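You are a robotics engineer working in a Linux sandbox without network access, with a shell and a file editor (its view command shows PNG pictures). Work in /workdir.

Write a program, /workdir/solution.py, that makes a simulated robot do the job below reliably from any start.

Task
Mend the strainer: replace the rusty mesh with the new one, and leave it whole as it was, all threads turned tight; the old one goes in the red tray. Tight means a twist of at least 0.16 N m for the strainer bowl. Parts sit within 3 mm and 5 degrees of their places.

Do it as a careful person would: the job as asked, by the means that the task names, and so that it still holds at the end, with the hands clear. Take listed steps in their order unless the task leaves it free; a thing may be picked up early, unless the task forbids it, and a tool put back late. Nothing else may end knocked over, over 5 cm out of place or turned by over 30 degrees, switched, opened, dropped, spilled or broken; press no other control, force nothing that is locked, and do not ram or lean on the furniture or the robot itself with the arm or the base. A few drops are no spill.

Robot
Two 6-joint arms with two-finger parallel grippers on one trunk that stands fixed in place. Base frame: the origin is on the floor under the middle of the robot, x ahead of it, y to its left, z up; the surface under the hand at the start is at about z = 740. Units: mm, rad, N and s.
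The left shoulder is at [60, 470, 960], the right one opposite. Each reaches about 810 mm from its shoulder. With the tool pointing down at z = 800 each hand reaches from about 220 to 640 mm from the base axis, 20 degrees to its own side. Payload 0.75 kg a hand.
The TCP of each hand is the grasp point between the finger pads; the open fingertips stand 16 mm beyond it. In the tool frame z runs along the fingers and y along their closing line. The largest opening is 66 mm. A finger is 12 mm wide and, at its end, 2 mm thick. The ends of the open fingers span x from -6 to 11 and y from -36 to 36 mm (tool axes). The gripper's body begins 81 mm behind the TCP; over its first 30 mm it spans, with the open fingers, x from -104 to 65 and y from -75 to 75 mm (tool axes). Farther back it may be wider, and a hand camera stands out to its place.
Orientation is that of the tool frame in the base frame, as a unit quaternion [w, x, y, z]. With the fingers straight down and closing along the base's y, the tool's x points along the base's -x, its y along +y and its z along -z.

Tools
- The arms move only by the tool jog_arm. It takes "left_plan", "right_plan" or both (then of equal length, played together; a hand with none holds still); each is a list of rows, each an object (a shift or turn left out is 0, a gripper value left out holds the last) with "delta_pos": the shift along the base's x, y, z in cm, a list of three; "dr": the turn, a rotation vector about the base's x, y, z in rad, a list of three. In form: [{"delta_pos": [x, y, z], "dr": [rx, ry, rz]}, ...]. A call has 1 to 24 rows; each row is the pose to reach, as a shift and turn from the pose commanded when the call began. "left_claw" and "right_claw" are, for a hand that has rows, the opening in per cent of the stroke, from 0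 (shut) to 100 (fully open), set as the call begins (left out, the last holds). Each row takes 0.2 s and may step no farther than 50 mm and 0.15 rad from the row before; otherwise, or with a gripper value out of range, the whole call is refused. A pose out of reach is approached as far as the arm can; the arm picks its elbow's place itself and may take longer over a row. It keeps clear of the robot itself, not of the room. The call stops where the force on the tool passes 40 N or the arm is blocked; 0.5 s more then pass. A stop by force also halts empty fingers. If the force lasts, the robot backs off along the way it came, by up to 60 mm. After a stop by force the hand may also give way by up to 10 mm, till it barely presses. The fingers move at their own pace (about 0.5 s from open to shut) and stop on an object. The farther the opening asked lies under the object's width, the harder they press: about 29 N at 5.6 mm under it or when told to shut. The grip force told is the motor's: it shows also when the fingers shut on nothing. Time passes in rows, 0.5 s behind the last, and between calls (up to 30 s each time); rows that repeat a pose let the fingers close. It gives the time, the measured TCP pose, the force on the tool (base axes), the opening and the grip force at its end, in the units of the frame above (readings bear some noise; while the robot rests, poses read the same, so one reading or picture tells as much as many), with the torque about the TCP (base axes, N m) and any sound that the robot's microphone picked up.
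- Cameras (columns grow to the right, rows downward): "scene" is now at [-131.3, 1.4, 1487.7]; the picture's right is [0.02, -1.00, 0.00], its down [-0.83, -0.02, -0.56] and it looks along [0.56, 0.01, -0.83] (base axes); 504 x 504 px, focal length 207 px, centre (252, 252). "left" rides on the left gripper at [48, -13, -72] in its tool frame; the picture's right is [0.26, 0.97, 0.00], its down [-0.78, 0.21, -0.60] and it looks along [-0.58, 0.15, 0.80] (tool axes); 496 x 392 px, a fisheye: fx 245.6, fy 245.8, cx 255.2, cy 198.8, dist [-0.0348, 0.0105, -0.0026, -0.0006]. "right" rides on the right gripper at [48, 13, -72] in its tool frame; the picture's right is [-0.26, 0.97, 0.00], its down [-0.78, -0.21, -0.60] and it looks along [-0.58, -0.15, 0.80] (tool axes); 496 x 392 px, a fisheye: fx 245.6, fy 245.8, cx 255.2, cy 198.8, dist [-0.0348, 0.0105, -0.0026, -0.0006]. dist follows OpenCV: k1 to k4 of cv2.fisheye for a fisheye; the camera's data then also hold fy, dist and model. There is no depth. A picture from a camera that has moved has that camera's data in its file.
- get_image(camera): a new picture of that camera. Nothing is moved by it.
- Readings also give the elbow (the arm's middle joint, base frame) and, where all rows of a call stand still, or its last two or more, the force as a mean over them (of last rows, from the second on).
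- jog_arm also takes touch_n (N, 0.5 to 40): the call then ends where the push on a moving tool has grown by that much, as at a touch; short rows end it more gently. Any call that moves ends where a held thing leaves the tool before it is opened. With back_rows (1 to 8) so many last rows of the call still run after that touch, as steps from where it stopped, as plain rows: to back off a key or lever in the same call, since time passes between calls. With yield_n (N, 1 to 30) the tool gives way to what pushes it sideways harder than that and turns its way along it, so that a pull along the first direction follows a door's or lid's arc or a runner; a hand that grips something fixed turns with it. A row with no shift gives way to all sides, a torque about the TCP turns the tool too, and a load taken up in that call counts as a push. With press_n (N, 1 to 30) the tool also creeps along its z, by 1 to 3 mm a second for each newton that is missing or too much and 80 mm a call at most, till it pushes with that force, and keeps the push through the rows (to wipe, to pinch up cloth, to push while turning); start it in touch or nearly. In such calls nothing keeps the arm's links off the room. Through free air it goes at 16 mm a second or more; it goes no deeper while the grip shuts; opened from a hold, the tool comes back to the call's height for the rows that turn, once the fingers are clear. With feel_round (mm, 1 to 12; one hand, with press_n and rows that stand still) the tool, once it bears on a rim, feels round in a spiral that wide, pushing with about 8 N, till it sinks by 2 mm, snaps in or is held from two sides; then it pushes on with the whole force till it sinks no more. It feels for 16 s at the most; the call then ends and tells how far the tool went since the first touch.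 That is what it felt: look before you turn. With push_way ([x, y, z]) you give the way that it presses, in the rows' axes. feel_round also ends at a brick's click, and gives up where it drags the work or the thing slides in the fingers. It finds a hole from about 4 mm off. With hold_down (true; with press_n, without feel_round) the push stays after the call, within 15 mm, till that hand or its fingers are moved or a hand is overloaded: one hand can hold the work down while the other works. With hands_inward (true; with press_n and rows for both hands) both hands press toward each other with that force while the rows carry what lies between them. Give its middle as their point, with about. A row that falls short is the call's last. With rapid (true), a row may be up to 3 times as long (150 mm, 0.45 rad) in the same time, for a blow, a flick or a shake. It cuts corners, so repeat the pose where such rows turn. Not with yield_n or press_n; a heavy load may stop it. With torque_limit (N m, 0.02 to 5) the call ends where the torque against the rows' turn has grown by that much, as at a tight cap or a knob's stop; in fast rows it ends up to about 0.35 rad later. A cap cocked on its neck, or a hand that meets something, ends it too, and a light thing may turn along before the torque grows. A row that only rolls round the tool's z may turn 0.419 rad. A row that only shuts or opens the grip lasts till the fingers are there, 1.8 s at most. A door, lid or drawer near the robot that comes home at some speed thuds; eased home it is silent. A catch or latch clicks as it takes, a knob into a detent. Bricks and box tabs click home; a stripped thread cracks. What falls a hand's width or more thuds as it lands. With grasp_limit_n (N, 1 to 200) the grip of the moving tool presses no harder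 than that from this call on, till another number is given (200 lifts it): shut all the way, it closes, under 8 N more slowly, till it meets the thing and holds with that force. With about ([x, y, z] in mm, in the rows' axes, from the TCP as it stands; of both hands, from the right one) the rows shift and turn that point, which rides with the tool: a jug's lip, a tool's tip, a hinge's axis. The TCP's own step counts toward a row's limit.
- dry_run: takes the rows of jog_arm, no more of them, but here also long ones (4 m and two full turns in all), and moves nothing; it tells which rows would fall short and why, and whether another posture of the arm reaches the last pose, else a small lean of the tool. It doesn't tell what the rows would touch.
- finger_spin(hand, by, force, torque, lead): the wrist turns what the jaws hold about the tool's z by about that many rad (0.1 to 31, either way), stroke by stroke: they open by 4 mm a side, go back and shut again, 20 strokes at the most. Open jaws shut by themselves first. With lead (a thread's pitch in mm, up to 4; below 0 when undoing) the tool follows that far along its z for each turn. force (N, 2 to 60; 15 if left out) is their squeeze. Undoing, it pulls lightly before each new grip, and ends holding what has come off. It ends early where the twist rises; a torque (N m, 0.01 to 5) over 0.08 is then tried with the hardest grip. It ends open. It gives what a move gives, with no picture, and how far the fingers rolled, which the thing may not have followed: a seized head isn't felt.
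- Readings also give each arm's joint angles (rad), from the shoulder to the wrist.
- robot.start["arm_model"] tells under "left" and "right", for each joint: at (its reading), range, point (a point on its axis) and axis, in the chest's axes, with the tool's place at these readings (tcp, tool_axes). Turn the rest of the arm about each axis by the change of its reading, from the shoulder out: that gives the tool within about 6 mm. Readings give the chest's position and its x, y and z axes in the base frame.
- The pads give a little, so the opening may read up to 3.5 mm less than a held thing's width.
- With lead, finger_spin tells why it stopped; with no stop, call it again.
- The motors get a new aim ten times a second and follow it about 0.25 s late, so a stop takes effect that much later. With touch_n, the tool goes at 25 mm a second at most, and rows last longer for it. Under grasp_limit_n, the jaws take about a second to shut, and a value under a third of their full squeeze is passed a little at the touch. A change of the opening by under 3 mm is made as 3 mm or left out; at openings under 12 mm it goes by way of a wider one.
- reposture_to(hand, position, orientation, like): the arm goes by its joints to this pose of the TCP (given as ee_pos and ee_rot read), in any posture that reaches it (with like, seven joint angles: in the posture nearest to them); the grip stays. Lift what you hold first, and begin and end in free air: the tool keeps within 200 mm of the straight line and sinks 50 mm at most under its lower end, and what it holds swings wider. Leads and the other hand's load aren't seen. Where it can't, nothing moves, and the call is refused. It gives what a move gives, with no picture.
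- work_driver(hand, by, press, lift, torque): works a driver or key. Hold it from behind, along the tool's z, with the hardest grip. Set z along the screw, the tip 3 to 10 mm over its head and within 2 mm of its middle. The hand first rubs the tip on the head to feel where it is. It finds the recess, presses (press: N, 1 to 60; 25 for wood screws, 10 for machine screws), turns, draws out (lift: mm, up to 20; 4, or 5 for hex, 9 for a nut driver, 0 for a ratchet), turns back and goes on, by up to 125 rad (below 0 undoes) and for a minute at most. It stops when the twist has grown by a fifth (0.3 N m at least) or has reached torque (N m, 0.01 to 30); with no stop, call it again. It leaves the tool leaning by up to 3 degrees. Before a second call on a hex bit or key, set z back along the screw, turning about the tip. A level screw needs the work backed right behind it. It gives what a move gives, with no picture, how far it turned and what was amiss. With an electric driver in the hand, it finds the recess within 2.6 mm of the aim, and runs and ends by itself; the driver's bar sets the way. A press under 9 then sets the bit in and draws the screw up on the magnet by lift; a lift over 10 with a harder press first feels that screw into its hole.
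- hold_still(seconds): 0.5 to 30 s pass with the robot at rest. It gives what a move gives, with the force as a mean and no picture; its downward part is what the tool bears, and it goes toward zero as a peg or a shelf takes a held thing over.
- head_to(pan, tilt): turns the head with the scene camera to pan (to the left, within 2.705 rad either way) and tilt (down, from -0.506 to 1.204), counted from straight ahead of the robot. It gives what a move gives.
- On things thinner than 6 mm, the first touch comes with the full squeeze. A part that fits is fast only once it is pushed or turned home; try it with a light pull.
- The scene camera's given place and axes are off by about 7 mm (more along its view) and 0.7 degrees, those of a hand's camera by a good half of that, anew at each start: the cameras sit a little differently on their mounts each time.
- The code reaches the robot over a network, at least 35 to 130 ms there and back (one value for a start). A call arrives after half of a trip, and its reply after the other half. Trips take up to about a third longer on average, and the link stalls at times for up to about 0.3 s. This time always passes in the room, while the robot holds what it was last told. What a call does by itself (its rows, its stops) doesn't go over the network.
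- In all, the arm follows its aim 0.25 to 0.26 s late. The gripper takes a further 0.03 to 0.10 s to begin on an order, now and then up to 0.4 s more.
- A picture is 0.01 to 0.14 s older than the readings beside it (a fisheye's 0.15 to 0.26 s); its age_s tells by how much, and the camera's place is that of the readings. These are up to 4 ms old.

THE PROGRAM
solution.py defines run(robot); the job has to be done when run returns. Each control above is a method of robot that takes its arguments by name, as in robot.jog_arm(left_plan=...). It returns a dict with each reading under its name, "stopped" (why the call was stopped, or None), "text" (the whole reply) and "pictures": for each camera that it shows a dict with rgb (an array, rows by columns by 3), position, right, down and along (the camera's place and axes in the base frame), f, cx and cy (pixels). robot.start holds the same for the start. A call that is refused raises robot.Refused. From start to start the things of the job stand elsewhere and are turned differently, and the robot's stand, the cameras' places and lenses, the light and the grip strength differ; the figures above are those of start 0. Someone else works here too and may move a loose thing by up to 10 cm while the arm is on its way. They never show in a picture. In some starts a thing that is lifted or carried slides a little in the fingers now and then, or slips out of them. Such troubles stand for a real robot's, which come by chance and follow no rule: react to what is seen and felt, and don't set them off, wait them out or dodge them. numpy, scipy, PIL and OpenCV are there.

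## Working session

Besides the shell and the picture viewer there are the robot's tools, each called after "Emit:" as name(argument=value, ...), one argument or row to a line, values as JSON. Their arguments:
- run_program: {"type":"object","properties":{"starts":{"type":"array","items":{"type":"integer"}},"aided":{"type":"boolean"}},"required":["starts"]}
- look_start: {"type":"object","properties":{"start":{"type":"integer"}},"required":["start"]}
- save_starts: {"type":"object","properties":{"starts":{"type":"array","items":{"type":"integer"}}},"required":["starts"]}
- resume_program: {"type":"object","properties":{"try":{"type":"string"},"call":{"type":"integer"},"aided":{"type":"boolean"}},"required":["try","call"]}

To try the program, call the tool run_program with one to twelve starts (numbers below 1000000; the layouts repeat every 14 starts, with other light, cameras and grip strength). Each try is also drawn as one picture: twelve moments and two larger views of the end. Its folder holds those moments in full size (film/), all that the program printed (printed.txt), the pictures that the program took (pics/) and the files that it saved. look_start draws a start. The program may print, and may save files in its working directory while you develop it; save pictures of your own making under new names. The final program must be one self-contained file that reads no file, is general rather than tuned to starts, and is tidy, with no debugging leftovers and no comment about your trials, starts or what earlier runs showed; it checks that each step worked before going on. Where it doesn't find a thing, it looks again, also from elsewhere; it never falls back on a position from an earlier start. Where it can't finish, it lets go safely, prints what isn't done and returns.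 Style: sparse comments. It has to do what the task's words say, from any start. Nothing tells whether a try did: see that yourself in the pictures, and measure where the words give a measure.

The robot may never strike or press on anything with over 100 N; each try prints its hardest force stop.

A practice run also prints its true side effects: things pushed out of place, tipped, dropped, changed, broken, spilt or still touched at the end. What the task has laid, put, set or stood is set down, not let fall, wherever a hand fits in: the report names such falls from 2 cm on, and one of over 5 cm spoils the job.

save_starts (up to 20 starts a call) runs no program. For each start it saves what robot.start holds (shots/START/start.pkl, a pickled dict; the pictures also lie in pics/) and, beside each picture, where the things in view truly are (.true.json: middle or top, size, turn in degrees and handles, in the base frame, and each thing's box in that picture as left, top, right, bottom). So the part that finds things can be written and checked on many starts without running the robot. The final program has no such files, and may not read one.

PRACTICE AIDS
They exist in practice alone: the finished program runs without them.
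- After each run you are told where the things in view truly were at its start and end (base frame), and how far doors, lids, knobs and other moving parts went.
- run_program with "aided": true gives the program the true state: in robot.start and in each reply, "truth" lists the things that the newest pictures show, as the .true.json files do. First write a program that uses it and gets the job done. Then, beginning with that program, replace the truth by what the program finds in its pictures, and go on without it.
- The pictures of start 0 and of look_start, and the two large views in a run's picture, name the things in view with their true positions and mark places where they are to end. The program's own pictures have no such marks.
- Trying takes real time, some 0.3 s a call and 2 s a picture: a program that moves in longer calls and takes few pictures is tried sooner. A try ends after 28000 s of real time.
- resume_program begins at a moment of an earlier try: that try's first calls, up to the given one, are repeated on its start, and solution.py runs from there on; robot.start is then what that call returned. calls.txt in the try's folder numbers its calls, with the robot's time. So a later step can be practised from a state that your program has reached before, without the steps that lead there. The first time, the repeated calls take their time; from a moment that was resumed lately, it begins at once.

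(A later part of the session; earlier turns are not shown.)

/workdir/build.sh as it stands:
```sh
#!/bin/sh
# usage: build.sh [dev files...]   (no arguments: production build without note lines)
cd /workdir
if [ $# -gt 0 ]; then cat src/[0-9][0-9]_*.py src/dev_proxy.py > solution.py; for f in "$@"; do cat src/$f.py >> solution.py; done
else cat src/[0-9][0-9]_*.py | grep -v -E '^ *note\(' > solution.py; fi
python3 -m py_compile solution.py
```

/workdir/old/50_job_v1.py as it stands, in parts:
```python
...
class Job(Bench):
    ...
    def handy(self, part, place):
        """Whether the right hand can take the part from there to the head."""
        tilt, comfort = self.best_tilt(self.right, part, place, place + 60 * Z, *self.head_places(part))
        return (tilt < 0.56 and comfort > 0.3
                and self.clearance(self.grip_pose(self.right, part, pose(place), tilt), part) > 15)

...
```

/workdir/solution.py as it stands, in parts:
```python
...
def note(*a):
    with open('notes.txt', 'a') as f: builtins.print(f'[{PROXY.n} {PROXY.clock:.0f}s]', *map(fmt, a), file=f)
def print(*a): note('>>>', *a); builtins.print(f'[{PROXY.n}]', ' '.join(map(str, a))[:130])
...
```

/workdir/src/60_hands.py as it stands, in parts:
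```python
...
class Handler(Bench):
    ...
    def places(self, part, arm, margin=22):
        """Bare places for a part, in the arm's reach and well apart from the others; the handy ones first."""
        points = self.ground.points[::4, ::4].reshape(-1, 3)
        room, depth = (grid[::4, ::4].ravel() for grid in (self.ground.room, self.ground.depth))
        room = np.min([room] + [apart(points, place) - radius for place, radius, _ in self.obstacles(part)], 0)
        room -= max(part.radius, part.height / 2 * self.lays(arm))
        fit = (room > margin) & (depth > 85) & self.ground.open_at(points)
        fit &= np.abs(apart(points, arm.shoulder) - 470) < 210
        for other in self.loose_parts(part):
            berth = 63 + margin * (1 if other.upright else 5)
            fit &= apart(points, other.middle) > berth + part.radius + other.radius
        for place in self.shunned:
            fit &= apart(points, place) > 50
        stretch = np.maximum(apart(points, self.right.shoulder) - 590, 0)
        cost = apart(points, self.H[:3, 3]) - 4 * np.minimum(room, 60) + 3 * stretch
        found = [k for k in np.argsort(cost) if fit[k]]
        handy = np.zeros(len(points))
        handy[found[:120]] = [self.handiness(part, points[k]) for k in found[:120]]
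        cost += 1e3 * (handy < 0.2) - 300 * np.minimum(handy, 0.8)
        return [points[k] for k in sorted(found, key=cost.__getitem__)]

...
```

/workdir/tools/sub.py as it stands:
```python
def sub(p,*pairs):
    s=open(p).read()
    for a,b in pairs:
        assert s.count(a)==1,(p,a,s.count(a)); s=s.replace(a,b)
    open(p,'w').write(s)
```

```bash
cd /workdir && cat src/70_job.py; cat /tmp/t4.py; cat tools/plan.py
```

```text
# ---------------------------------------------------------------- the job

THREAD = 6 * math.pi
ROLL = 2.8
STIFF, TIGHT = 0.42, 0.5


class Job(Handler):
    def __init__(self, robot):
        super().__init__(robot)
        self.screwed = THREAD

    def see_both(self, view):
        """Measure the held part and the head in one picture."""
        part = self.right.held
        self.see_held(self.right, view)
        self.see_head(view, [] if part in self.stack else [(part.shape, part.T)])
        note("rel", part.name, (inverse(self.H) @ part.T)[:3, 3])

    def count_as_on(self, part):
        """Note that the part now rests loosely on the head."""
        self.stack.append(part)
        part.level = part.loose
        if part is self.bowl:
            self.screwed = 0.0

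    def count_turn(self, by):
        self.screwed = max(0.0, self.screwed + by)
        self.bowl.level = np.interp(self.screwed, [0, THREAD], [self.bowl.loose, self.bowl.seat])

    def foot_height(self):
        return apply(inverse(self.H) @ self.right.tool, self.right.grasp[:3, 3])[2]

    def lift_clear(self, part):
        """Draw the held part straight up along the head's axis."""
        arm = self.right
        for height in (part.entry + 4, part.clear + 15):
            if self.foot_height() < height - 3:
                rel = inverse(self.H) @ arm.tool @ arm.grasp
                G = shifted(arm.tool, self.H[:3, :3] @ (height * Z - apply(rel, part.hold * Z) + part.hold * Z))
                arm.move(arm.in_reach(G), step=8, free=False)
                note("lifted", height - self.foot_height())

    def steady(self, part):
        """Hold the head down by a corner of its plate with the left hand, well away from the part."""
        arm, above = self.left, apply(self.H, (part.level + part.hold + 90) * Z)

        def worth(G):
            gap = np.linalg.norm(apply(G, HAND) - above, axis=1).min()
            return min(1, 2 * arm.comfort(G), self.clearance(G, fingers=SHUT) / 10) * min(gap, 140)

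        poses = [hand_pose(corner, arm.outward(corner) + swing, tilt) @ pose(R=turn(roll * Z))
                 for corner in apply(grounded(self.H), rectangle(71, 46, PLATE))
                 for swing in (0, 0.4, -0.4, 0.8, -0.8, 1.2, -1.2) for tilt in (0.45, 0.6, 0.75, 0.3)
                 for roll in (1.6, -1.6, 2.6, -2.6)]
        poses = [G for G in sorted(poses, key=worth, reverse=True)[:20] if worth(G) > 50 and self.way(arm, G)]
        if not poses:
            raise Trouble("the left hand cannot get at the strainer's plate")
        note("steady", worth(poses[0]), apply(inverse(grounded(self.H)) @ poses[0], TIP), math.acos(-poses[0][2, 2]))
        arm.grip(0)
        self.travel(arm, shifted(poses[0], 15 * Z))
        self.steadied = True
        arm.move(shifted(poses[0], -3 * Z), step=4, free=False)
        for force in (5, 10, 15):
            arm.push(-force * Z)
            note("bear", arm.miss(poses[0], TIP))
        if abs(arm.miss(poses[0], TIP)[2]) > 9:
            raise Trouble("the left hand missed the strainer's plate")

    def let_up(self):
        if self.steadied:
            self.rest(self.right)
            self.rest(self.left)
            self.steadied = False

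    def unsnap(self):
        """Pull at a snapped part harder and harder; False if it holds, or brings the head up with it."""
        arm, start = self.right, self.foot_height()
        heavy, give = (21, 5) if self.steadied else (15, 1.5)
        self.link.sounds = ""
        for force in np.arange(3.5, 27, 2.5):
            arm.push(force * Z)
            risen = self.foot_height() - start
            note("pull", force, risen)
            if "pop" in self.link.sounds or force < heavy and risen > 5:
                return True
            if force > heavy and risen > give:
                break
        return False

    def comes_free(self):
        """Lift a loose part a little, and a little more; False if it stays down."""
        G, start = self.right.tool, self.foot_height()
        for height in (8, 12, 16):
            self.right.move(shifted(G, height * Z), step=3, free=False)
            note("pull", height, self.foot_height() - start)
            if self.foot_height() > start + 5:
                return True
        return False

    def take_off(self, part, later=()):
        arm = self.right
        if part.stuck:
            self.steady(part)
        self.see_both(self.pick_upright(arm, part, [*self.head_places(part), *later]))
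        if not (self.unsnap() if part.snaps else self.comes_free()):
            arm.push(-2 * Z)
            part.stuck = part.snaps
            if part is self.bowl:
                self.count_turn(1.0)
            raise Trouble(f"the {part.name} does not come off")
        self.stack.remove(part)
        self.see_both(arm.look())
        self.lift_clear(part)
        self.let_up()

    def remove(self, part):
        if part in self.stack:
            self.take_off(part)
            self.park(self.right)

    def grip_bowl(self, roll):
        """Turn the open hand to this roll, centre it on the bowl and shut it."""
        arm = self.right

        def centred(view):
            R = aligned(arm.tool, -Z)[:3, :3]
            return arm.in_reach(pose(apply(self.see_head(view), (SEAT + 60) * Z), R))

        arm.grip(arm.STROKE)
        arm.roll(roll - arm.q[5])
        self.align(arm, centred, 1.5, np.zeros(3), upward=7)
        if not arm.close_on(self.bowl.width):
            self.head_lost = True
            raise Trouble("the fingers missed the bowl")

    def reach_for_bowl(self):
        arm = self.right

        def grip(T):
            point = apply(T, 60 * Z)
            return arm.in_reach(pose(point, attitude(arm.outward(point))))

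        self.hover(arm, self.bowl, grip)
        arm.move(grip(self.bowl.T))

    def leave_bowl(self):
        self.right.relax()
        self.right.grip(self.right.STROKE)
        self.right.roll(-self.right.q[5])
        self.rise(self.right, 75)

    def undo_stroke(self, gently):
        """Turn the bowl back by one stroke; gives the turn, or 0 if the bowl resists."""
        arm = self.right
        self.grip_bowl(ROLL)
        before = arm.q[5]
        try:
            if gently and arm.roll(-0.45, 0.05) > STIFF:
                return 0.0
            arm.roll(-ROLL - arm.q[5], 0.3, torque_limit=STIFF)
        except Stopped:
            return 0.0
        finally:
            self.count_turn(arm.q[5] - before)
        return before - arm.q[5]

    def unscrew(self):
        self.reach_for_bowl()
        needed, done = self.screwed + 3, 0.0
        while done < needed:
            turned = self.undo_stroke(gently=not done)
            note("stroke", turned, self.link.readings["right_moment"][2])
            if not turned:
                break
            done += turned
        self.leave_bowl()

    def remove_bowl(self):
        if self.bowl in self.stack and self.screwed > 0:
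            self.unscrew()
        self.remove(self.bowl)

    def in_tray(self, part):
        return part in self.loose_parts() and in_rectangle(part.middle, self.tray.T, 55, 45)

    def tray_floor(self):
        return at_height(self.tray.T[:3, 3], TABLE + 4)

    def discard(self):
        arm, part = self.right, self.old
        if self.in_tray(part):
            return
        (self.take_off if part in self.stack else self.take_up)(part, [self.tray_floor()])
        for _ in range(3):
            place, swing = self.choose(arm, [self.tray_floor()], -10)
            self.travel(arm, self.holding_at(arm, place + 50 * Z, swing=swing))
            view = arm.look()
            if self.sees_tray(view, [(part.shape, self.see_held(arm, view))]):
                break
            self.tray.T = self.scan(self.tray)[1]
        else:
            raise Trouble("the tray is not where it seems to be")
        self.set_down(arm, self.tray_floor(), swing)
        if not self.in_tray(part):
            raise Trouble("the rusty mesh is not in the tray")

    def take_up(self, part, later=()):
        self.make_handy(part)
        self.pick_upright(self.right, part, later or self.head_places(part))
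        self.rise(self.right, 30)

    def hold_over(self, height, tolerance):
        """Bring the held part's foot onto the head's axis at this height."""
        arm = self.right

        def goal(view=None):
            if view:
                self.see_both(view)
            return self.holding_at(arm, apply(self.H, height * Z), self.H[:3, 2])

        arm.move(goal())
        self.align(arm, goal, tolerance, arm.grasp[:3, 3])

    def lower_onto(self, part):
        """Lower the held part in stages, circling wider and wider where it sticks; True once it is down."""
        arm = self.right
        stages = {max(height, part.loose - 3) for height in (part.entry - 6, part.entry - 15, 0)}
        for stage in sorted(stages, reverse=True):
            rel = inverse(self.H) @ arm.tool @ arm.grasp
            guided = rel[2, 3] < part.entry
            step = at_height(-apply(rel, guided * part.hold * Z), stage - rel[2, 3])
            goal = shifted(arm.tool, self.H[:3, :3] @ step)
            for radius in (0, 2, 3.5) if guided else (0, 2, 3.5, 5):
                circle = [shifted(goal, radius * heading(k * math.pi / 5)) for k in range(11 if radius else 0)]
                arm.move(*circle, goal, step=6, free=False)
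                note("work", stage, radius, self.foot_height())
                if self.foot_height() < max(stage + 3, part.loose + (4.5 if part.snaps else 2)):
                    break
            if self.foot_height() > max(stage + 3, part.loose + 4.5):
                return False
            self.see_both(arm.look())
        return True

    def put_on(self, part):
        arm = self.right
        self.take_up(part)
        self.travel(arm, self.holding_at(arm, apply(self.H, (part.clear + 20) * Z)))
        self.hold_over(part.clear + 12, 2.5)
        for _ in range(3):
            self.hold_over(part.entry + 5, 1.3)
            if self.lower_onto(part):
                return self.count_as_on(part)
            self.see_both(arm.look())
        raise Trouble(f"the {part.name} does not go on")

    def press_home(self, part):
        """Press the gripped part harder and harder until it snaps in; else try it with a light pull."""
        arm = self.right
        self.link.sounds = ""
        for force in np.arange(5, 31, 2.5):
            arm.push(-force * Z)
            note("press", force, self.foot_height())
            if "snap" in self.link.sounds:
                return
        home = self.foot_height()
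        arm.push(4 * Z)
        if self.foot_height() > home + 2.5:
            arm.push(-2 * Z)
            raise Trouble(f"the {part.name} does not snap in")

    def fit(self, part):
        arm = self.right
        if part not in self.stack:
            self.put_on(part)
        elif part.snaps:
            self.pick_upright(arm, part, self.head_places(part))
        if part.snaps:
            self.press_home(part)
            part.level = part.seat
        if arm.held:
            self.release(arm)
        self.check_stack(arm.look())

    def screw_stroke(self):
        """Turn the bowl on by one stroke, the slower the nearer the thread's end; True once it is tight."""
        arm, twist, firm = self.right, 0.0, 0.0
        self.grip_bowl(-ROLL)
        arm.push(-3 * Z)
        while arm.q[5] < ROLL - (0 if twist > 0.15 else 0.1):
            before = arm.q[5]
            step = 0.03 if twist > 0.15 else 0.12 if self.screwed > THREAD - 1.8 else 0.9
            twist = arm.roll(min(step, ROLL + 0.05 - before), 0.3)
            self.count_turn(arm.q[5] - before)
            firm = firm + step if twist > 0.15 else 0.0
            note("screw", self.screwed, twist)
            if twist > TIGHT or firm > 0.8 and twist > 0.25:
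                return True
        return False

    def fit_bowl(self):
        if self.bowl not in self.stack:
            self.fit(self.bowl)
        self.reach_for_bowl()
        tight = False
        while not tight and self.screwed < THREAD + 8:
            tight = self.screw_stroke()
        self.leave_bowl()
        if not tight or self.screwed < THREAD - 3:
            self.remove_bowl()
            raise Trouble("the bowl did not take the thread")

    def finish(self):
        self.locate_head()
        if self.stack != [self.new, self.keeper, self.bowl, self.cover]:
            raise Trouble("the strainer is not whole")
        view = self.look_down(self.old.middle, 50, 110)
        if not self.sees_tray(view, [(TUBE, self.see_part(view, self.old))]):
            self.tray.T = self.scan(self.tray)[1]
        self.discard()
        for arm in self.arms:
            self.rest(arm)

    def free_hands(self):
        """Leave both hands empty and up, with what they held set down."""
        for arm in self.arms:
            part = arm.held
            if part and arm.width < 5:
                part.T, part.lost, arm.held = arm.tool @ arm.grasp, True, None
            elif part in self.stack:
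                self.release(arm)
            elif part:
                if not arm.holds:
                    arm.count_as_slid()
                if flat(arm.tool[:3, 3] - self.H[:3, 3]) < 50:
                    self.lift_clear(part)
                self.let_up()
                self.park(arm)
            if apply(arm.tool, TIP)[2] < TABLE + 200:
                arm.grip(arm.STROKE)
                self.rise(arm, TABLE + 200 - apply(arm.tool, TIP)[2])
            self.let_up()

    def lies_seated(self, part):
        """Whether a part that slipped over the head has dropped onto its seat."""
        if part.T is None or flat(part.middle - self.H[:3, 3]) > 50:
            return False
        view = self.look_down(self.H[:3, 3], 70, 190)
        T = self.see_head(view, [(part.shape, self.H @ pose(part.loose * Z))]) @ pose(part.loose * Z)
        fit = track(view, part, T, 3, lean=0.03)
        note("seated", fit.p - T[:3, 3], fit.score, fit.weakest)
        return fit.weakest > SURE and np.linalg.norm(fit.p - T[:3, 3]) < 8

    def recover(self):
        """Free the hands and find again whatever has moved."""
        self.free_hands()
        if not self.surveyed:
            self.survey()
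        if self.head_lost:
            self.locate_head()
        for part in self.parts:
            if part.lost and part not in self.stack:
                if self.lies_seated(part):
                    self.count_as_on(part)
                else:
                    self.locate(part)
            part.lost = False

    def attempt(self, name, step):
        for retry in range(6):
            try:
                if retry:
                    self.recover()
                step()
                return True
            except Trouble as trouble:
                print(f"While {name}: {trouble}.")
        return False

    def give_up(self):
        try:
            self.free_hands()
            for arm in self.arms:
                self.rest(arm)
        except Trouble as trouble:
            print(f"While letting go: {trouble}.")

    def steps(self):
        return [("finding the strainer", self.survey),
                ("sighting it with the left hand", lambda: self.calibrate(self.left)),
                ("sighting it with the right hand", lambda: self.calibrate(self.right)),
                ("fetching the new mesh", lambda: self.make_handy(self.new)),
                ("taking off the cover", lambda: self.remove(self.cover)),
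                ("taking off the bowl", self.remove_bowl),
                ("taking off the keeper", lambda: self.remove(self.keeper)),
                ("putting the rusty mesh in the tray", self.discard),
                ("putting on the new mesh", lambda: self.fit(self.new)),
                ("pressing on the keeper", lambda: self.fit(self.keeper)),
                ("screwing on the bowl", self.fit_bowl),
                ("pressing on the cover", lambda: self.fit(self.cover)),
                ("checking the work", self.finish)]


def run(robot):
    job = Job(robot)
    steps = job.steps()
    for k, (name, step) in enumerate(steps):
        if not job.attempt(name, step):
            job.give_up()
            print("Not done:", "; ".join(name for name, _ in steps[k:]) + ".")
            return
    print("The strainer is mended.")
"""offline test of make_handy planning for fallen parts (no vision, ideal moves)"""
import sys; sys.path.insert(0,'/workdir/tools')
from off import *
import math
real_q=S.Arm.q.fget
S.Arm.q=property(lambda a: a._q if hasattr(a,'_q') else real_q(a))
S.Arm.follow=lambda a,path,free=True: setattr(a,'_q',path[-1])
S.Arm.grip=lambda a,w: None; S.Arm.relax=lambda a: None
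LOG=[]
def pick(j,arm,part,grip):
    j.travel(arm,arm.in_reach(S.shifted(grip(part.T),60*S.Z))); arm.move(grip(part.T)); arm.held,arm.grasp,arm.span=part,S.inverse(arm.tool)@part.T,part.span; LOG.append(arm.side[0]+'%.0f'%np.degrees(np.arccos(-arm.grasp[2,2])))
def set_down(j,arm,place,swing):
    part=arm.held; j.travel(arm,j.resting_at(arm,place+35*S.Z,swing)); arm.move(j.resting_at(arm,place,swing)); laid=j.lays(arm); j.release(arm)
    if not laid: part.T=S.pose(place)
    else:
        rest=part.rests[-1]; m=part.middle; T=S.pose(R=S.turn((S.bearing(part.T[:3,2])-S.bearing(rest[:3,2]))*S.Z))@rest; part.T=S.shifted(T,S.at_height(m-S.apply(T,part.height/2*S.Z),0))
S.Handler.pick=pick; S.Handler.set_down=set_down
def pick_fake(j,arm,part,grip): pick(j,arm,part,grip)
import glob
run='035_start209'; cks=sorted(int(f.split('_')[-1][:-4]) for f in glob.glob(f'/workdir/runs/{run}/ck_*'))
j=job_at(run,cks[8]); part=j.new; print([(p.name,np.round(p.middle[:2])) for p in j.loose_parts()],j.H[:2,3],j.ground.front)
part.T=S.pose([332,173,740]); S.note=lambda *a: print(*[np.round(x,2) if isinstance(x,(float,np.ndarray)) else x for x in a])
for m in (22,0): print(m,[(int(q[0]),int(q[1]),float(round(j.handiness(part,q),1))) for q in j.places(part,j.left,m)[:14]])
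try: j.make_handy(part)
except S.Trouble as e: print(e)
"""offline test of make_handy planning for fallen parts (no vision, ideal moves)"""
import sys; sys.path.insert(0,'/workdir/tools')
from off import *
import math
real_q=S.Arm.q.fget
S.Arm.q=property(lambda a: a._q if hasattr(a,'_q') else real_q(a))
S.Arm.follow=lambda a,path,free=True: setattr(a,'_q',path[-1])
S.Arm.grip=lambda a,w: None; S.Arm.relax=lambda a: None
LOG=[]
def pick(j,arm,part,grip):
    j.travel(arm,arm.in_reach(S.shifted(grip(part.T),60*S.Z))); arm.move(grip(part.T)); arm.held,arm.grasp,arm.span=part,S.inverse(arm.tool)@part.T,part.span; LOG.append(arm.side[0]+'%.0f'%np.degrees(np.arccos(-arm.grasp[2,2])))
def set_down(j,arm,place,swing):
    part=arm.held; j.travel(arm,j.resting_at(arm,place+35*S.Z,swing)); arm.move(j.resting_at(arm,place,swing)); laid=j.lays(arm); j.release(arm)
    if not laid: part.T=S.pose(place)
    else:
        rest=part.rests[-1]; m=part.middle; T=S.pose(R=S.turn((S.bearing(part.T[:3,2])-S.bearing(rest[:3,2]))*S.Z))@rest; part.T=S.shifted(T,S.at_height(m-S.apply(T,part.height/2*S.Z),0))
S.Handler.pick=pick; S.Handler.set_down=set_down
def pick_fake(j,arm,part,grip): pick(j,arm,part,grip)
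rng=np.random.default_rng(int(sys.argv[1])); bad=n=0; import glob
for run in sorted(glob.glob('/workdir/runs/035_*'))[int(sys.argv[1])%2::2]:
    run=run.split('/')[-1]; cks=sorted(int(f.split('_')[-1][:-4]) for f in glob.glob(f'/workdir/runs/{run}/ck_*')); out=[]
    for t in range(int(sys.argv[2])):
        k=rng.integers(8,12 if len(cks)>11 else 11); j=job_at(run,cks[k]); part=[j.new,j.keeper,j.bowl,j.cover][k-8]; up=rng.random()<.4; p0=part.T[:3,3]
        for _ in range(300):
            p=S.at_height(p0,740)+(rng.uniform(60,100) if up else rng.uniform(30,170))*S.heading(rng.uniform(-3.14,3.14))
            T=S.pose(R=S.turn(rng.uniform(-3,3)*S.Z))@part.rests[0 if up else -1]; part.T=S.shifted(T,S.at_height(p-S.apply(T,part.height/2*S.Z),0))
            pts=S.apply(part.T,S.on_axis(0,part.height)); g=np.clip(np.rint((p-j.ground.CORNER)[:2]/5).astype(int),0,[135,279])
            if pts[:,0].min()>max(185,j.ground.front-35) and j.ground.open_at(p[None])[0] and (j.ground.depth[g[0],g[1]]>50 or p[1]>100) and all(np.hypot(*(pts-c)[:,:2].T).min()>r+part.radius-8 for c,r,_ in j.obstacles(part)): break
        LOG.clear(); T0=part.T
        try: j.make_handy(part); j.pick_upright(j.right,part,j.head_places(part)); r=''
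        except S.Trouble as e: r=' XX '+str(e)[:40]+' %s d%.0f ax%s'%(np.round(p[:2]),S.flat(p-j.H[:3,3]),np.round(T0[:3,2],1)); bad+=1
        n+=1
        if r or len(LOG)>3: out.append(part.name[:3]+':'+','.join(LOG)+r)
    print(run,' | '.join(out),flush=True)
print(bad,n)
```

```bash
cd /workdir && python3 - <<'E'
import sys; sys.path.insert(0,'tools')
from sub import sub
sub('src/60_hands.py',("""        cost += 1e3 * (handy < 0.2)""","""        if margin and handy.max() <= 0:
            return self.places(part, arm, margin=0)
        cost += 1e3 * (handy < 0.2)"""))
E
./build.sh none && time python3 /tmp/t4.py; (time python3 tools/plan.py 0 12 > /tmp/p0.txt 2>&1) & (cd /workdir; time python3 tools/plan.py 1 12 > /tmp/p1.txt 2>&1); wait; cat /tmp/p0.txt /tmp/p1.txt
```

```text
[('rusty mesh', array([ 479., -407.])), ('new mesh', array([421.,  75.])), ('keeper', array([370., -40.])), ('bowl', array([ 572., -279.])), ('cover', array([ 391., -239.]))] [ 514.4 -119.6] 245.0
22 [(330, -140, 0.8), (450, 20, 0.8), (470, 0, 0.7), (470, 20, 0.7), (330, 60, 0.8), (490, 20, 0.7), (510, 20, 0.6), (470, 40, 0.8), (530, 20, 0.4), (470, -20, -0.1), (490, 0, 0.1), (550, 20, 0.1), (550, 0, -0.4), (330, 220, -0.3)]
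0 [(330, -140, 0.8), (450, 20, 0.8), (470, 0, 0.7), (470, 20, 0.7), (330, 60, 0.8), (490, 20, 0.7), (510, 20, 0.6), (470, 40, 0.8), (530, 20, 0.4), (470, -20, -0.1), (490, 0, 0.1), (550, 20, 0.1), (550, 0, -0.4), (330, 220, -0.3)]
035_start196 kee:r16,r83,r81,r16
035_start198 
035_start201 
035_start203 
035_start205 
035_start208 
0 72
035_start197 kee:r16 XX neither hand can get at the keeper [ 758. -328.] d317 ax[ 0.5 -0.8 -0.5]
035_start199 
035_start202 
035_start204 
035_start207 
035_start209 
1 72
real	0m17.009s
user	0m17.146s
sys	0m0.040s

real	1m49.426s
user	1m48.272s
sys	0m0.036s

real	2m7.073s
user	2m6.612s
sys	0m0.052s
```

```bash
cd /workdir && ./build.sh && awk 'length>120' solution.py | head; wc -l solution.py; python3 -m pyflakes solution.py 2>&1 | head; python3 - <<'E'
import re,ast,collections
s=open('/workdir/solution.py').read()
t=ast.parse(s)
names=set()
for n in ast.walk(t):
    if isinstance(n,(ast.FunctionDef,ast.ClassDef)): names.add(n.name)
    if isinstance(n,ast.Name) and isinstance(n.ctx,ast.Store): names.add(n.id)
    if isinstance(n,ast.Attribute) and isinstance(n.ctx,ast.Store): names.add(n.attr)
    if isinstance(n,ast.arg): names.add(n.arg)
c=collections.Counter(re.findall(r'\w+',s))
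print([n for n in names if c[n]<2])
# local unused
for f in ast.walk(t):
    if isinstance(f,ast.FunctionDef):
        st={n.id for n in ast.walk(f) if isinstance(n,ast.Name) and isinstance(n.ctx,ast.Store)}|{a.arg for a in f.args.args}
        ld={n.id for n in ast.walk(f) if isinstance(n,ast.Name) and isinstance(n.ctx,ast.Load)}
        u=st-ld-{'_','self'}
        if u: print(f.name,u)
print('note' , [l for l in s.splitlines() if 'note(' in l])
E
sed -n 280,320p src/20_vision.py; cp -r src keep/src_050
```

```text
1960 solution.py
python3.13: No module named pyflakes
['run']
note []
            support = support * view.tinted(tint, marks, shifts)
        for _ in range(3 if len(guesses) < 20 else 1):
            k = support.argmax()
            moved = view.on_level(view.project(anchor) + shifts[k], anchor[2]) - anchor
            found.append((support[k], shifted(T, moved)))
            support = np.where(np.hypot(*(shifts - shifts[k]).T) < 5, -1, support)
    found.sort(key=lambda f: -f[0])
    best = []
    for _, T in found:
        if len(best) < keep and all(np.linalg.norm(T[:3, 3] - B[:3, 3]) > 3
                                    or np.abs(T[:3, :3] - B[:3, :3]).max() > 0.12 for B in best):
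            best.append(T)
    return best


def polish(view, thing, guesses, spread, blockers=()):
    fits = [refine(view, thing.shape, T, spread, blockers=blockers, blur=5) for T in guesses]
    if not fits:
        return Fit()
    best = max(fits, key=SCORE)
    return refine(view, thing.shape, best.T, spread, blockers=blockers, blur=2)


def track(view, thing, T, radius=8.0, blockers=(), lean=0.05):
    """A thing's pose, where it is known to within about radius."""
    guesses = [shifted(T @ pose(R=turn(yaw * Z)), dz * Z)
               for yaw in thing.turns for dz in ((-10, 0, 10) if radius > 25 else (0,))]
    guesses = sweep(view, thing, guesses, radius, blockers, keep=3 + len(thing.turns))
    return polish(view, thing, guesses, [lean, lean, thing.spin, 10, 10, 8], blockers)


def revisit(view, thing, T, radii, blockers=(), lean=0.02):
    """The pose of a thing last seen at T; it counts as moved only where the picture shows that clearly."""
    spread = [lean, lean, min(thing.spin, 0.05), 2, 2, 2.5]
    fit = max((refine(view, thing.shape, T, spread, blockers=blockers, blur=blur) for blur in (2, 5)),
              key=SCORE)
    for radius in radii:
        moved = track(view, thing, T, radius, blockers, lean)
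        if moved.weakest > fit.weakest + 0.06 and moved.score > fit.score:
            fit = moved
        if fit.score > 0.6:
```

Emit:
run_program(
  starts=[352,353,354,355,356,357,358,359,360,361,362,363],
)

```text
start 352: the program ran to its end; ended at 648 s after 476 calls; force stops 0; side effects: none; picture: runs/050_start352/film.png
truly, at the start (base frame, mm): strainer head middle [384.0, -101.0, 799.0], turned -143.0 degrees; new mesh middle [358.0, 218.0, 774.0], turned 162.0 degrees; strainer cover middle [384.0, -101.0, 856.0], turned -143.0 degrees; scrap top [376.0, -346.0, 744.0], turned -76.0 degrees; red tray middle [376.0, -346.0, 755.0], turned -76.0 degrees; strainer board middle [466.0, 267.0, 744.0], turned -88.0 degrees; leaflet middle [736.0, -59.0, 873.0], turned -91.0 degrees
truly, at the end (base frame, mm): strainer head middle [373.0, -100.0, 799.0], turned -137.0 degrees; new mesh middle [373.0, -100.0, 824.0], turned 125.0 degrees; mesh keeper middle [373.0, -100.0, 859.0], turned -126.0 degrees; strainer bowl middle [373.0, -100.0, 845.0], turned -19.0 degrees; strainer cover middle [373.0, -100.0, 856.0], turned -141.0 degrees; rusty mesh middle [374.0, -346.0, 770.0], turned -166.0 degrees; scrap top [376.0, -346.0, 744.0], turned -76.0 degrees; red tray middle [376.0, -346.0, 755.0], turned -76.0 degrees; strainer board middle [466.0, 267.0, 744.0], turned -88.0 degrees; purple towel middle [611.0, 518.0, 768.0], its own corners [[577.0, 557.0, 775.0], [549.0, 487.0, 803.0], [700.0, 462.0, 786.0], [702.0, 582.0, 757.0]], 19% lying open; green linen box middle [610.0, 520.0, 775.0], turned -90.0 degrees; banded pack of pillowcases middle [378.0, -786.0, 967.0], turned 179.0 degrees; banded pack of pillowcases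 middle [378.0, -786.0, 932.0], turned -178.0 degrees; banded pack of pillowcases middle [377.0, -786.0, 897.0], turned -178.0 degrees
While putting on the new mesh: the new mesh is not where it was.
The strainer is mended.

start 353: the program ran to its end; ended at 716 s after 381 calls; force stops 0; side effects: none; picture: runs/050_start353/film.png
truly, at the start (base frame, mm): strainer head middle [392.0, -11.0, 799.0], turned -121.0 degrees; new mesh middle [288.0, 210.0, 754.0], turned -82.0 degrees; strainer cover middle [392.0, -11.0, 856.0], turned -121.0 degrees; scrap top [351.0, -342.0, 744.0], turned -57.0 degrees; red tray middle [351.0, -342.0, 755.0], turned -57.0 degrees; strainer board middle [438.0, 260.0, 744.0], turned -82.0 degrees; leaflet middle [745.0, 0.0, 873.0], turned -96.0 degrees
truly, at the end (base frame, mm): strainer head middle [391.0, -12.0, 799.0], turned -121.0 degrees; new mesh middle [289.0, 80.0, 766.0], turned 93.0 degrees; mesh keeper middle [514.0, -270.0, 748.0], turned -151.0 degrees; strainer bowl middle [511.0, -134.0, 786.0], turned 60.0 degrees; strainer cover middle [238.0, 12.0, 768.0], turned 103.0 degrees; rusty mesh middle [353.0, -344.0, 770.0], turned -144.0 degrees; scrap top [351.0, -343.0, 744.0], turned -56.0 degrees; red tray middle [351.0, -343.0, 755.0], turned -56.0 degrees; strainer board middle [438.0, 260.0, 744.0], turned -82.0 degrees; purple towel middle [611.0, 518.0, 768.0], its own corners [[577.0, 557.0, 775.0], [549.0, 487.0, 803.0], [700.0, 462.0, 786.0], [702.0, 582.0, 757.0]], 19% lying open; green linen box middle [610.0, 520.0, 775.0], turned -90.0 degrees; banded pack of pillowcases middle [378.0, -786.0, 967.0], turned 179.0 degrees; banded pack of pillowcases middle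 [378.0, -786.0, 932.0], turned -178.0 degrees; banded pack of pillowcases middle [377.0, -786.0, 897.0], turned -178.0 degrees; teal t-shirt middle [790.0, -513.0, 770.0], its own corners (two of the hem, then the upper outer ends) [[736.0, -529.0, 741.0], [748.0, -467.0, 741.0], [772.0, -417.0, 741.0], [835.0, -531.0, 741.0]], the middle of its top edge [778.0, -462.0, 773.0], 21% lying open
While taking off the cover: the right arm was stopped: stopped in row 9 (right hand): the held thing left the tool; the commanded pose is now the measured one.
While putting on the new mesh: neither hand can get at the new mesh.
While putting on the new mesh: neither hand can get at the new mesh.
While putting on the new mesh: the new mesh is nowhere in sight.
While putting on the new mesh: neither hand can get at the new mesh.
While putting on the new mesh: neither hand can get at the new mesh.
While putting on the new mesh: the new mesh is nowhere in sight.
Not done: putting on the new mesh; pressing on the keeper; screwing on the bowl; pressing on the cover; checking the work.

start 354: the program ran to its end; ended at 675 s after 485 calls; force stops 0; side effects: none; picture: runs/050_start354/film.png
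truly, at the start (base frame, mm): strainer head middle [382.0, -98.0, 799.0], turned -92.0 degrees; new mesh middle [252.0, 197.0, 774.0], turned 95.0 degrees; strainer cover middle [382.0, -98.0, 856.0], turned -92.0 degrees; scrap top [266.0, -345.0, 744.0], turned -82.0 degrees; red tray middle [266.0, -345.0, 755.0], turned -82.0 degrees; strainer board middle [290.0, 231.0, 744.0], turned -72.0 degrees; leaflet middle [648.0, 69.0, 873.0], turned -109.0 degrees
truly, at the end (base frame, mm): strainer head middle [383.0, -100.0, 799.0], turned -93.0 degrees; new mesh middle [383.0, -99.0, 824.0], turned 80.0 degrees; strainer cover middle [383.0, -100.0, 856.0], turned -92.0 degrees; rusty mesh middle [267.0, -345.0, 770.0], turned -105.0 degrees; scrap top [266.0, -345.0, 744.0], turned -82.0 degrees; red tray middle [266.0, -345.0, 755.0], turned -82.0 degrees; strainer board middle [290.0, 231.0, 744.0], turned -72.0 degrees; purple towel middle [511.0, 519.0, 768.0], its own corners [[477.0, 558.0, 775.0], [449.0, 487.0, 803.0], [600.0, 463.0, 786.0], [602.0, 583.0, 757.0]], 19% lying open; green linen box middle [510.0, 520.0, 775.0], turned -90.0 degrees; teal t-shirt middle [690.0, -513.0, 770.0], its own corners (two of the hem, then the upper outer ends) [[636.0, -529.0, 741.0], [649.0, -466.0, 741.0], [672.0, -417.0, 741.0], [735.0, -530.0, 741.0]], the middle of its top edge [678.0, -462.0, 773.0], 21% lying open; banded pack of pillowcases middle [278.0, -786.0, 967.0], turned 179.0 degrees; banded pack of pillowcases middle [278.0, -786.0, 932.0], turned -178.0 degrees; banded pack of pillowcases middle [278.0, -786.0, 897.0], turned -178.0 degrees
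While taking off the keeper: the keeper does not come off.
The strainer is mended.

start 355: the program ran to its end; ended at 634 s after 414 calls; force stops 0; side effects: none; picture: runs/050_start355/film.png
truly, at the start (base frame, mm): strainer head middle [359.0, -150.0, 799.0], turned -45.0 degrees; new mesh middle [373.0, 214.0, 774.0], turned 71.0 degrees; strainer cover middle [359.0, -150.0, 856.0], turned -45.0 degrees; scrap top [403.0, -370.0, 744.0], turned -100.0 degrees; red tray middle [403.0, -370.0, 755.0], turned -100.0 degrees; strainer board middle [462.0, 190.0, 744.0], turned -80.0 degrees; banded pack of pillowcases middle [378.0, -836.0, 967.0], turned 179.0 degrees; banded pack of pillowcases middle [378.0, -836.0, 932.0], turned -178.0 degrees
truly, at the end (base frame, mm): strainer head middle [359.0, -151.0, 799.0], turned -45.0 degrees; new mesh middle [359.0, -150.0, 824.0], turned 118.0 degrees; strainer cover middle [359.0, -151.0, 856.0], turned -46.0 degrees; rusty mesh middle [404.0, -371.0, 770.0], turned -76.0 degrees; scrap top [403.0, -370.0, 744.0], turned -100.0 degrees; red tray middle [403.0, -370.0, 755.0], turned -100.0 degrees; strainer board middle [462.0, 190.0, 744.0], turned -80.0 degrees; purple towel middle [611.0, 468.0, 768.0], its own corners [[577.0, 507.0, 775.0], [549.0, 437.0, 803.0], [700.0, 412.0, 786.0], [702.0, 532.0, 757.0]], 19% lying open; green linen box middle [610.0, 470.0, 775.0], turned -90.0 degrees
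The strainer is mended.

start 356: the program ran to its end; ended at 608 s after 431 calls; force stops 0; side effects: none; picture: runs/050_start356/film.png
truly, at the start (base frame, mm): strainer head middle [438.0, -94.0, 799.0], turned -123.0 degrees; new mesh middle [432.0, 219.0, 774.0], turned -54.0 degrees; strainer cover middle [438.0, -94.0, 856.0], turned -123.0 degrees; scrap top [307.0, -320.0, 744.0], turned -92.0 degrees; red tray middle [307.0, -320.0, 755.0], turned -92.0 degrees; strainer board middle [479.0, 244.0, 744.0], turned -88.0 degrees; leaflet middle [750.0, 11.0, 873.0], turned -93.0 degrees
truly, at the end (base frame, mm): strainer head middle [435.0, -97.0, 799.0], turned -123.0 degrees; new mesh middle [436.0, -97.0, 824.0], turned -1.0 degrees; strainer cover middle [435.0, -97.0, 856.0], turned -124.0 degrees; rusty mesh middle [306.0, -320.0, 770.0], turned -138.0 degrees; scrap top [307.0, -320.0, 744.0], turned -92.0 degrees; red tray middle [307.0, -320.0, 755.0], turned -92.0 degrees; strainer board middle [479.0, 244.0, 744.0], turned -88.0 degrees; purple towel middle [611.0, 518.0, 768.0], its own corners [[577.0, 557.0, 775.0], [549.0, 487.0, 803.0], [700.0, 462.0, 786.0], [702.0, 582.0, 757.0]], 19% lying open; green linen box middle [610.0, 520.0, 775.0], turned -90.0 degrees; banded pack of pillowcases middle [378.0, -786.0, 967.0], turned 179.0 degrees; banded pack of pillowcases middle [378.0, -786.0, 932.0], turned -178.0 degrees; banded pack of pillowcases middle [377.0, -786.0, 897.0], turned -178.0 degrees
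The strainer is mended.

start 357: the program ran to its end; ended at 646 s after 463 calls; force stops 0; side effects: none; picture: runs/050_start357/film.png
truly, at the start (base frame, mm): strainer head middle [493.0, -66.0, 799.0], turned -149.0 degrees; new mesh middle [424.0, 264.0, 774.0], turned -14.0 degrees; strainer cover middle [493.0, -66.0, 856.0], turned -149.0 degrees; scrap top [384.0, -363.0, 744.0], turned -111.0 degrees; strainer board middle [476.0, 253.0, 744.0], turned -75.0 degrees; red tray middle [384.0, -363.0, 755.0], turned -111.0 degrees
truly, at the end (base frame, mm): strainer head middle [486.0, -69.0, 799.0], turned -147.0 degrees; new mesh middle [486.0, -68.0, 824.0], turned -61.0 degrees; strainer cover middle [486.0, -69.0, 856.0], turned -148.0 degrees; rusty mesh middle [388.0, -362.0, 770.0], turned -132.0 degrees; scrap top [384.0, -363.0, 744.0], turned -111.0 degrees; red tray middle [384.0, -363.0, 755.0], turned -111.0 degrees; strainer board middle [476.0, 253.0, 744.0], turned -75.0 degrees; purple towel middle [611.0, 518.0, 768.0], its own corners [[577.0, 557.0, 775.0], [549.0, 487.0, 803.0], [700.0, 462.0, 786.0], [702.0, 582.0, 757.0]], 19% lying open; green linen box middle [610.0, 520.0, 775.0], turned -90.0 degrees; banded pack of pillowcases middle [378.0, -786.0, 967.0], turned 179.0 degrees; banded pack of pillowcases middle [378.0, -786.0, 932.0], turned -178.0 degrees; banded pack of pillowcases middle [377.0, -786.0, 897.0], turned -178.0 degrees
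The strainer is mended.

start 358: the program ran to its end; ended at 601 s after 440 calls; force stops 0; side effects: none; picture: runs/050_start358/film.png
truly, at the start (base frame, mm): strainer head middle [377.0, -51.0, 799.0], turned -38.0 degrees; new mesh middle [412.0, 267.0, 774.0], turned 146.0 degrees; strainer cover middle [377.0, -51.0, 856.0], turned -38.0 degrees; scrap top [385.0, -307.0, 744.0], turned -100.0 degrees; red tray middle [385.0, -307.0, 755.0], turned -100.0 degrees; strainer board middle [439.0, 258.0, 744.0], turned -69.0 degrees
truly, at the end (base frame, mm): strainer head middle [374.0, -56.0, 799.0], turned -39.0 degrees; new mesh middle [374.0, -56.0, 824.0], turned 76.0 degrees; strainer cover middle [374.0, -56.0, 856.0], turned -38.0 degrees; rusty mesh middle [385.0, -308.0, 770.0], turned -65.0 degrees; scrap top [385.0, -307.0, 744.0], turned -100.0 degrees; red tray middle [385.0, -307.0, 755.0], turned -100.0 degrees; strainer board middle [439.0, 258.0, 744.0], turned -69.0 degrees; purple towel middle [611.0, 519.0, 768.0], its own corners [[577.0, 558.0, 775.0], [549.0, 487.0, 803.0], [700.0, 463.0, 786.0], [702.0, 583.0, 757.0]], 19% lying open; green linen box middle [610.0, 520.0, 775.0], turned -90.0 degrees; banded pack of pillowcases middle [378.0, -786.0, 967.0], turned 179.0 degrees; banded pack of pillowcases middle [378.0, -786.0, 932.0], turned -178.0 degrees; banded pack of pillowcases middle [378.0, -786.0, 897.0], turned -178.0 degrees
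The strainer is mended.

start 359: the program ran to its end; ended at 628 s after 433 calls; force stops 0; side effects: none; picture: runs/050_start359/film.png
truly, at the start (base frame, mm): strainer head middle [443.0, -48.0, 799.0], turned -118.0 degrees; new mesh middle [411.0, 213.0, 774.0], turned 141.0 degrees; strainer cover middle [443.0, -48.0, 856.0], turned -118.0 degrees; scrap top [453.0, -400.0, 744.0], turned -103.0 degrees; red tray middle [453.0, -400.0, 755.0], turned -103.0 degrees; strainer board middle [524.0, 196.0, 744.0], turned -91.0 degrees
truly, at the end (base frame, mm): strainer head middle [443.0, -63.0, 799.0], turned -125.0 degrees; new mesh middle [443.0, -63.0, 824.0], turned 94.0 degrees; strainer cover middle [443.0, -63.0, 856.0], turned -119.0 degrees; rusty mesh middle [453.0, -397.0, 770.0], turned -156.0 degrees; scrap top [453.0, -400.0, 744.0], turned -103.0 degrees; red tray middle [453.0, -400.0, 755.0], turned -103.0 degrees; strainer board middle [524.0, 196.0, 744.0], turned -91.0 degrees; purple towel middle [661.0, 468.0, 768.0], its own corners [[627.0, 507.0, 775.0], [599.0, 437.0, 803.0], [750.0, 412.0, 786.0], [752.0, 532.0, 757.0]], 19% lying open; green linen box middle [660.0, 470.0, 775.0], turned -90.0 degrees
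The strainer is mended.

start 360: the program ran to its end; ended at 601 s after 440 calls; force stops 0; side effects: none; picture: runs/050_start360/film.png
truly, at the start (base frame, mm): strainer head middle [370.0, -13.0, 799.0], turned -114.0 degrees; new mesh middle [373.0, 277.0, 774.0], turned 6.0 degrees; strainer cover middle [370.0, -13.0, 856.0], turned -114.0 degrees; scrap top [419.0, -372.0, 744.0], turned -61.0 degrees; strainer board middle [396.0, 234.0, 744.0], turned -101.0 degrees; red tray middle [419.0, -372.0, 755.0], turned -61.0 degrees
truly, at the end (base frame, mm): strainer head middle [370.0, -13.0, 799.0], turned -114.0 degrees; new mesh middle [370.0, -12.0, 824.0], turned -53.0 degrees; strainer cover middle [370.0, -13.0, 856.0], turned -114.0 degrees; rusty mesh middle [420.0, -374.0, 770.0], turned -154.0 degrees; scrap top [419.0, -372.0, 744.0], turned -61.0 degrees; red tray middle [419.0, -372.0, 755.0], turned -61.0 degrees; strainer board middle [396.0, 234.0, 744.0], turned -101.0 degrees; purple towel middle [611.0, 518.0, 768.0], its own corners [[577.0, 557.0, 775.0], [549.0, 487.0, 803.0], [700.0, 462.0, 786.0], [702.0, 582.0, 757.0]], 19% lying open; green linen box middle [610.0, 520.0, 775.0], turned -90.0 degrees; banded pack of pillowcases middle [378.0, -786.0, 967.0], turned 179.0 degrees; banded pack of pillowcases middle [378.0, -786.0, 932.0], turned -178.0 degrees; banded pack of pillowcases middle [377.0, -786.0, 897.0], turned -178.0 degrees
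The strainer is mended.

start 361: the program ran to its end; ended at 596 s after 407 calls; force stops 0; side effects: none; picture: runs/050_start361/film.png
truly, at the start (base frame, mm): strainer head middle [391.0, -60.0, 799.0], turned -116.0 degrees; new mesh middle [356.0, 167.0, 774.0], turned 12.0 degrees; strainer cover middle [391.0, -60.0, 856.0], turned -116.0 degrees; scrap top [290.0, -352.0, 744.0], turned -94.0 degrees; red tray middle [290.0, -352.0, 755.0], turned -94.0 degrees; strainer board middle [346.0, 236.0, 744.0], turned -82.0 degrees; leaflet middle [687.0, -45.0, 873.0], turned -76.0 degrees
truly, at the end (base frame, mm): strainer head middle [388.0, -61.0, 799.0], turned -115.0 degrees; new mesh middle [388.0, -62.0, 824.0], turned 41.0 degrees; strainer cover middle [388.0, -61.0, 856.0], turned -117.0 degrees; rusty mesh middle [292.0, -353.0, 770.0], turned -139.0 degrees; scrap top [290.0, -352.0, 744.0], turned -94.0 degrees; red tray middle [290.0, -352.0, 755.0], turned -94.0 degrees; strainer board middle [346.0, 236.0, 744.0], turned -82.0 degrees; purple towel middle [561.0, 519.0, 768.0], its own corners [[527.0, 558.0, 775.0], [499.0, 487.0, 803.0], [650.0, 463.0, 786.0], [652.0, 583.0, 757.0]], 19% lying open; green linen box middle [560.0, 520.0, 775.0], turned -90.0 degrees; banded pack of pillowcases middle [328.0, -786.0, 967.0], turned 179.0 degrees; banded pack of pillowcases middle [328.0, -786.0, 932.0], turned -178.0 degrees; banded pack of pillowcases middle [328.0, -786.0, 897.0], turned -178.0 degrees
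The strainer is mended.

start 362: the program ran to its end; ended at 575 s after 412 calls; force stops 0; side effects: none; picture: runs/050_start362/film.png
truly, at the start (base frame, mm): strainer head middle [305.0, -24.0, 799.0], turned -96.0 degrees; new mesh middle [263.0, 169.0, 774.0], turned 140.0 degrees; strainer cover middle [305.0, -24.0, 856.0], turned -96.0 degrees; scrap top [317.0, -357.0, 744.0], turned -52.0 degrees; red tray middle [317.0, -357.0, 755.0], turned -52.0 degrees; strainer board middle [363.0, 238.0, 744.0], turned -88.0 degrees; leaflet middle [650.0, 7.0, 873.0], turned -84.0 degrees
truly, at the end (base frame, mm): strainer head middle [304.0, -24.0, 799.0], turned -96.0 degrees; new mesh middle [304.0, -24.0, 824.0], turned 106.0 degrees; strainer cover middle [304.0, -24.0, 856.0], turned -93.0 degrees; rusty mesh middle [319.0, -356.0, 770.0], turned -135.0 degrees; scrap top [317.0, -357.0, 744.0], turned -52.0 degrees; red tray middle [317.0, -357.0, 755.0], turned -52.0 degrees; strainer board middle [363.0, 238.0, 744.0], turned -88.0 degrees; purple towel middle [511.0, 518.0, 768.0], its own corners [[477.0, 557.0, 775.0], [449.0, 487.0, 803.0], [600.0, 462.0, 786.0], [602.0, 582.0, 757.0]], 19% lying open; green linen box middle [510.0, 520.0, 775.0], turned -90.0 degrees; teal t-shirt middle [690.0, -513.0, 770.0], its own corners (two of the hem, then the upper outer ends) [[636.0, -529.0, 741.0], [648.0, -467.0, 741.0], [672.0, -417.0, 741.0], [735.0, -531.0, 741.0]], the middle of its top edge [678.0, -462.0, 773.0], 21% lying open; banded pack of pillowcases middle [278.0, -786.0, 932.0], turned -178.0 degrees; banded pack of pillowcases middle [277.0, -786.0, 897.0], turned -178.0 degrees
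The strainer is mended.

start 363: the program ran to its end; ended at 555 s after 396 calls; force stops 0; side effects: none; picture: runs/050_start363/film.png
truly, at the start (base frame, mm): strainer head middle [499.0, -131.0, 799.0], turned -59.0 degrees; new mesh middle [403.0, 60.0, 774.0], turned -58.0 degrees; strainer cover middle [499.0, -131.0, 856.0], turned -59.0 degrees; scrap top [468.0, -418.0, 744.0], turned -59.0 degrees; strainer board middle [457.0, 138.0, 744.0], turned -92.0 degrees; red tray middle [468.0, -418.0, 755.0], turned -59.0 degrees
truly, at the end (base frame, mm): strainer head middle [493.0, -131.0, 799.0], turned -56.0 degrees; new mesh middle [493.0, -131.0, 824.0], turned -76.0 degrees; strainer cover middle [493.0, -131.0, 856.0], turned -60.0 degrees; rusty mesh middle [469.0, -418.0, 770.0], turned -87.0 degrees; scrap top [468.0, -418.0, 744.0], turned -59.0 degrees; red tray middle [468.0, -418.0, 755.0], turned -59.0 degrees; strainer board middle [457.0, 138.0, 744.0], turned -92.0 degrees; purple towel middle [661.0, 418.0, 768.0], its own corners [[627.0, 457.0, 775.0], [599.0, 387.0, 803.0], [750.0, 362.0, 786.0], [752.0, 482.0, 757.0]], 19% lying open; green linen box middle [660.0, 420.0, 775.0], turned -90.0 degrees
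The strainer is mended.
```

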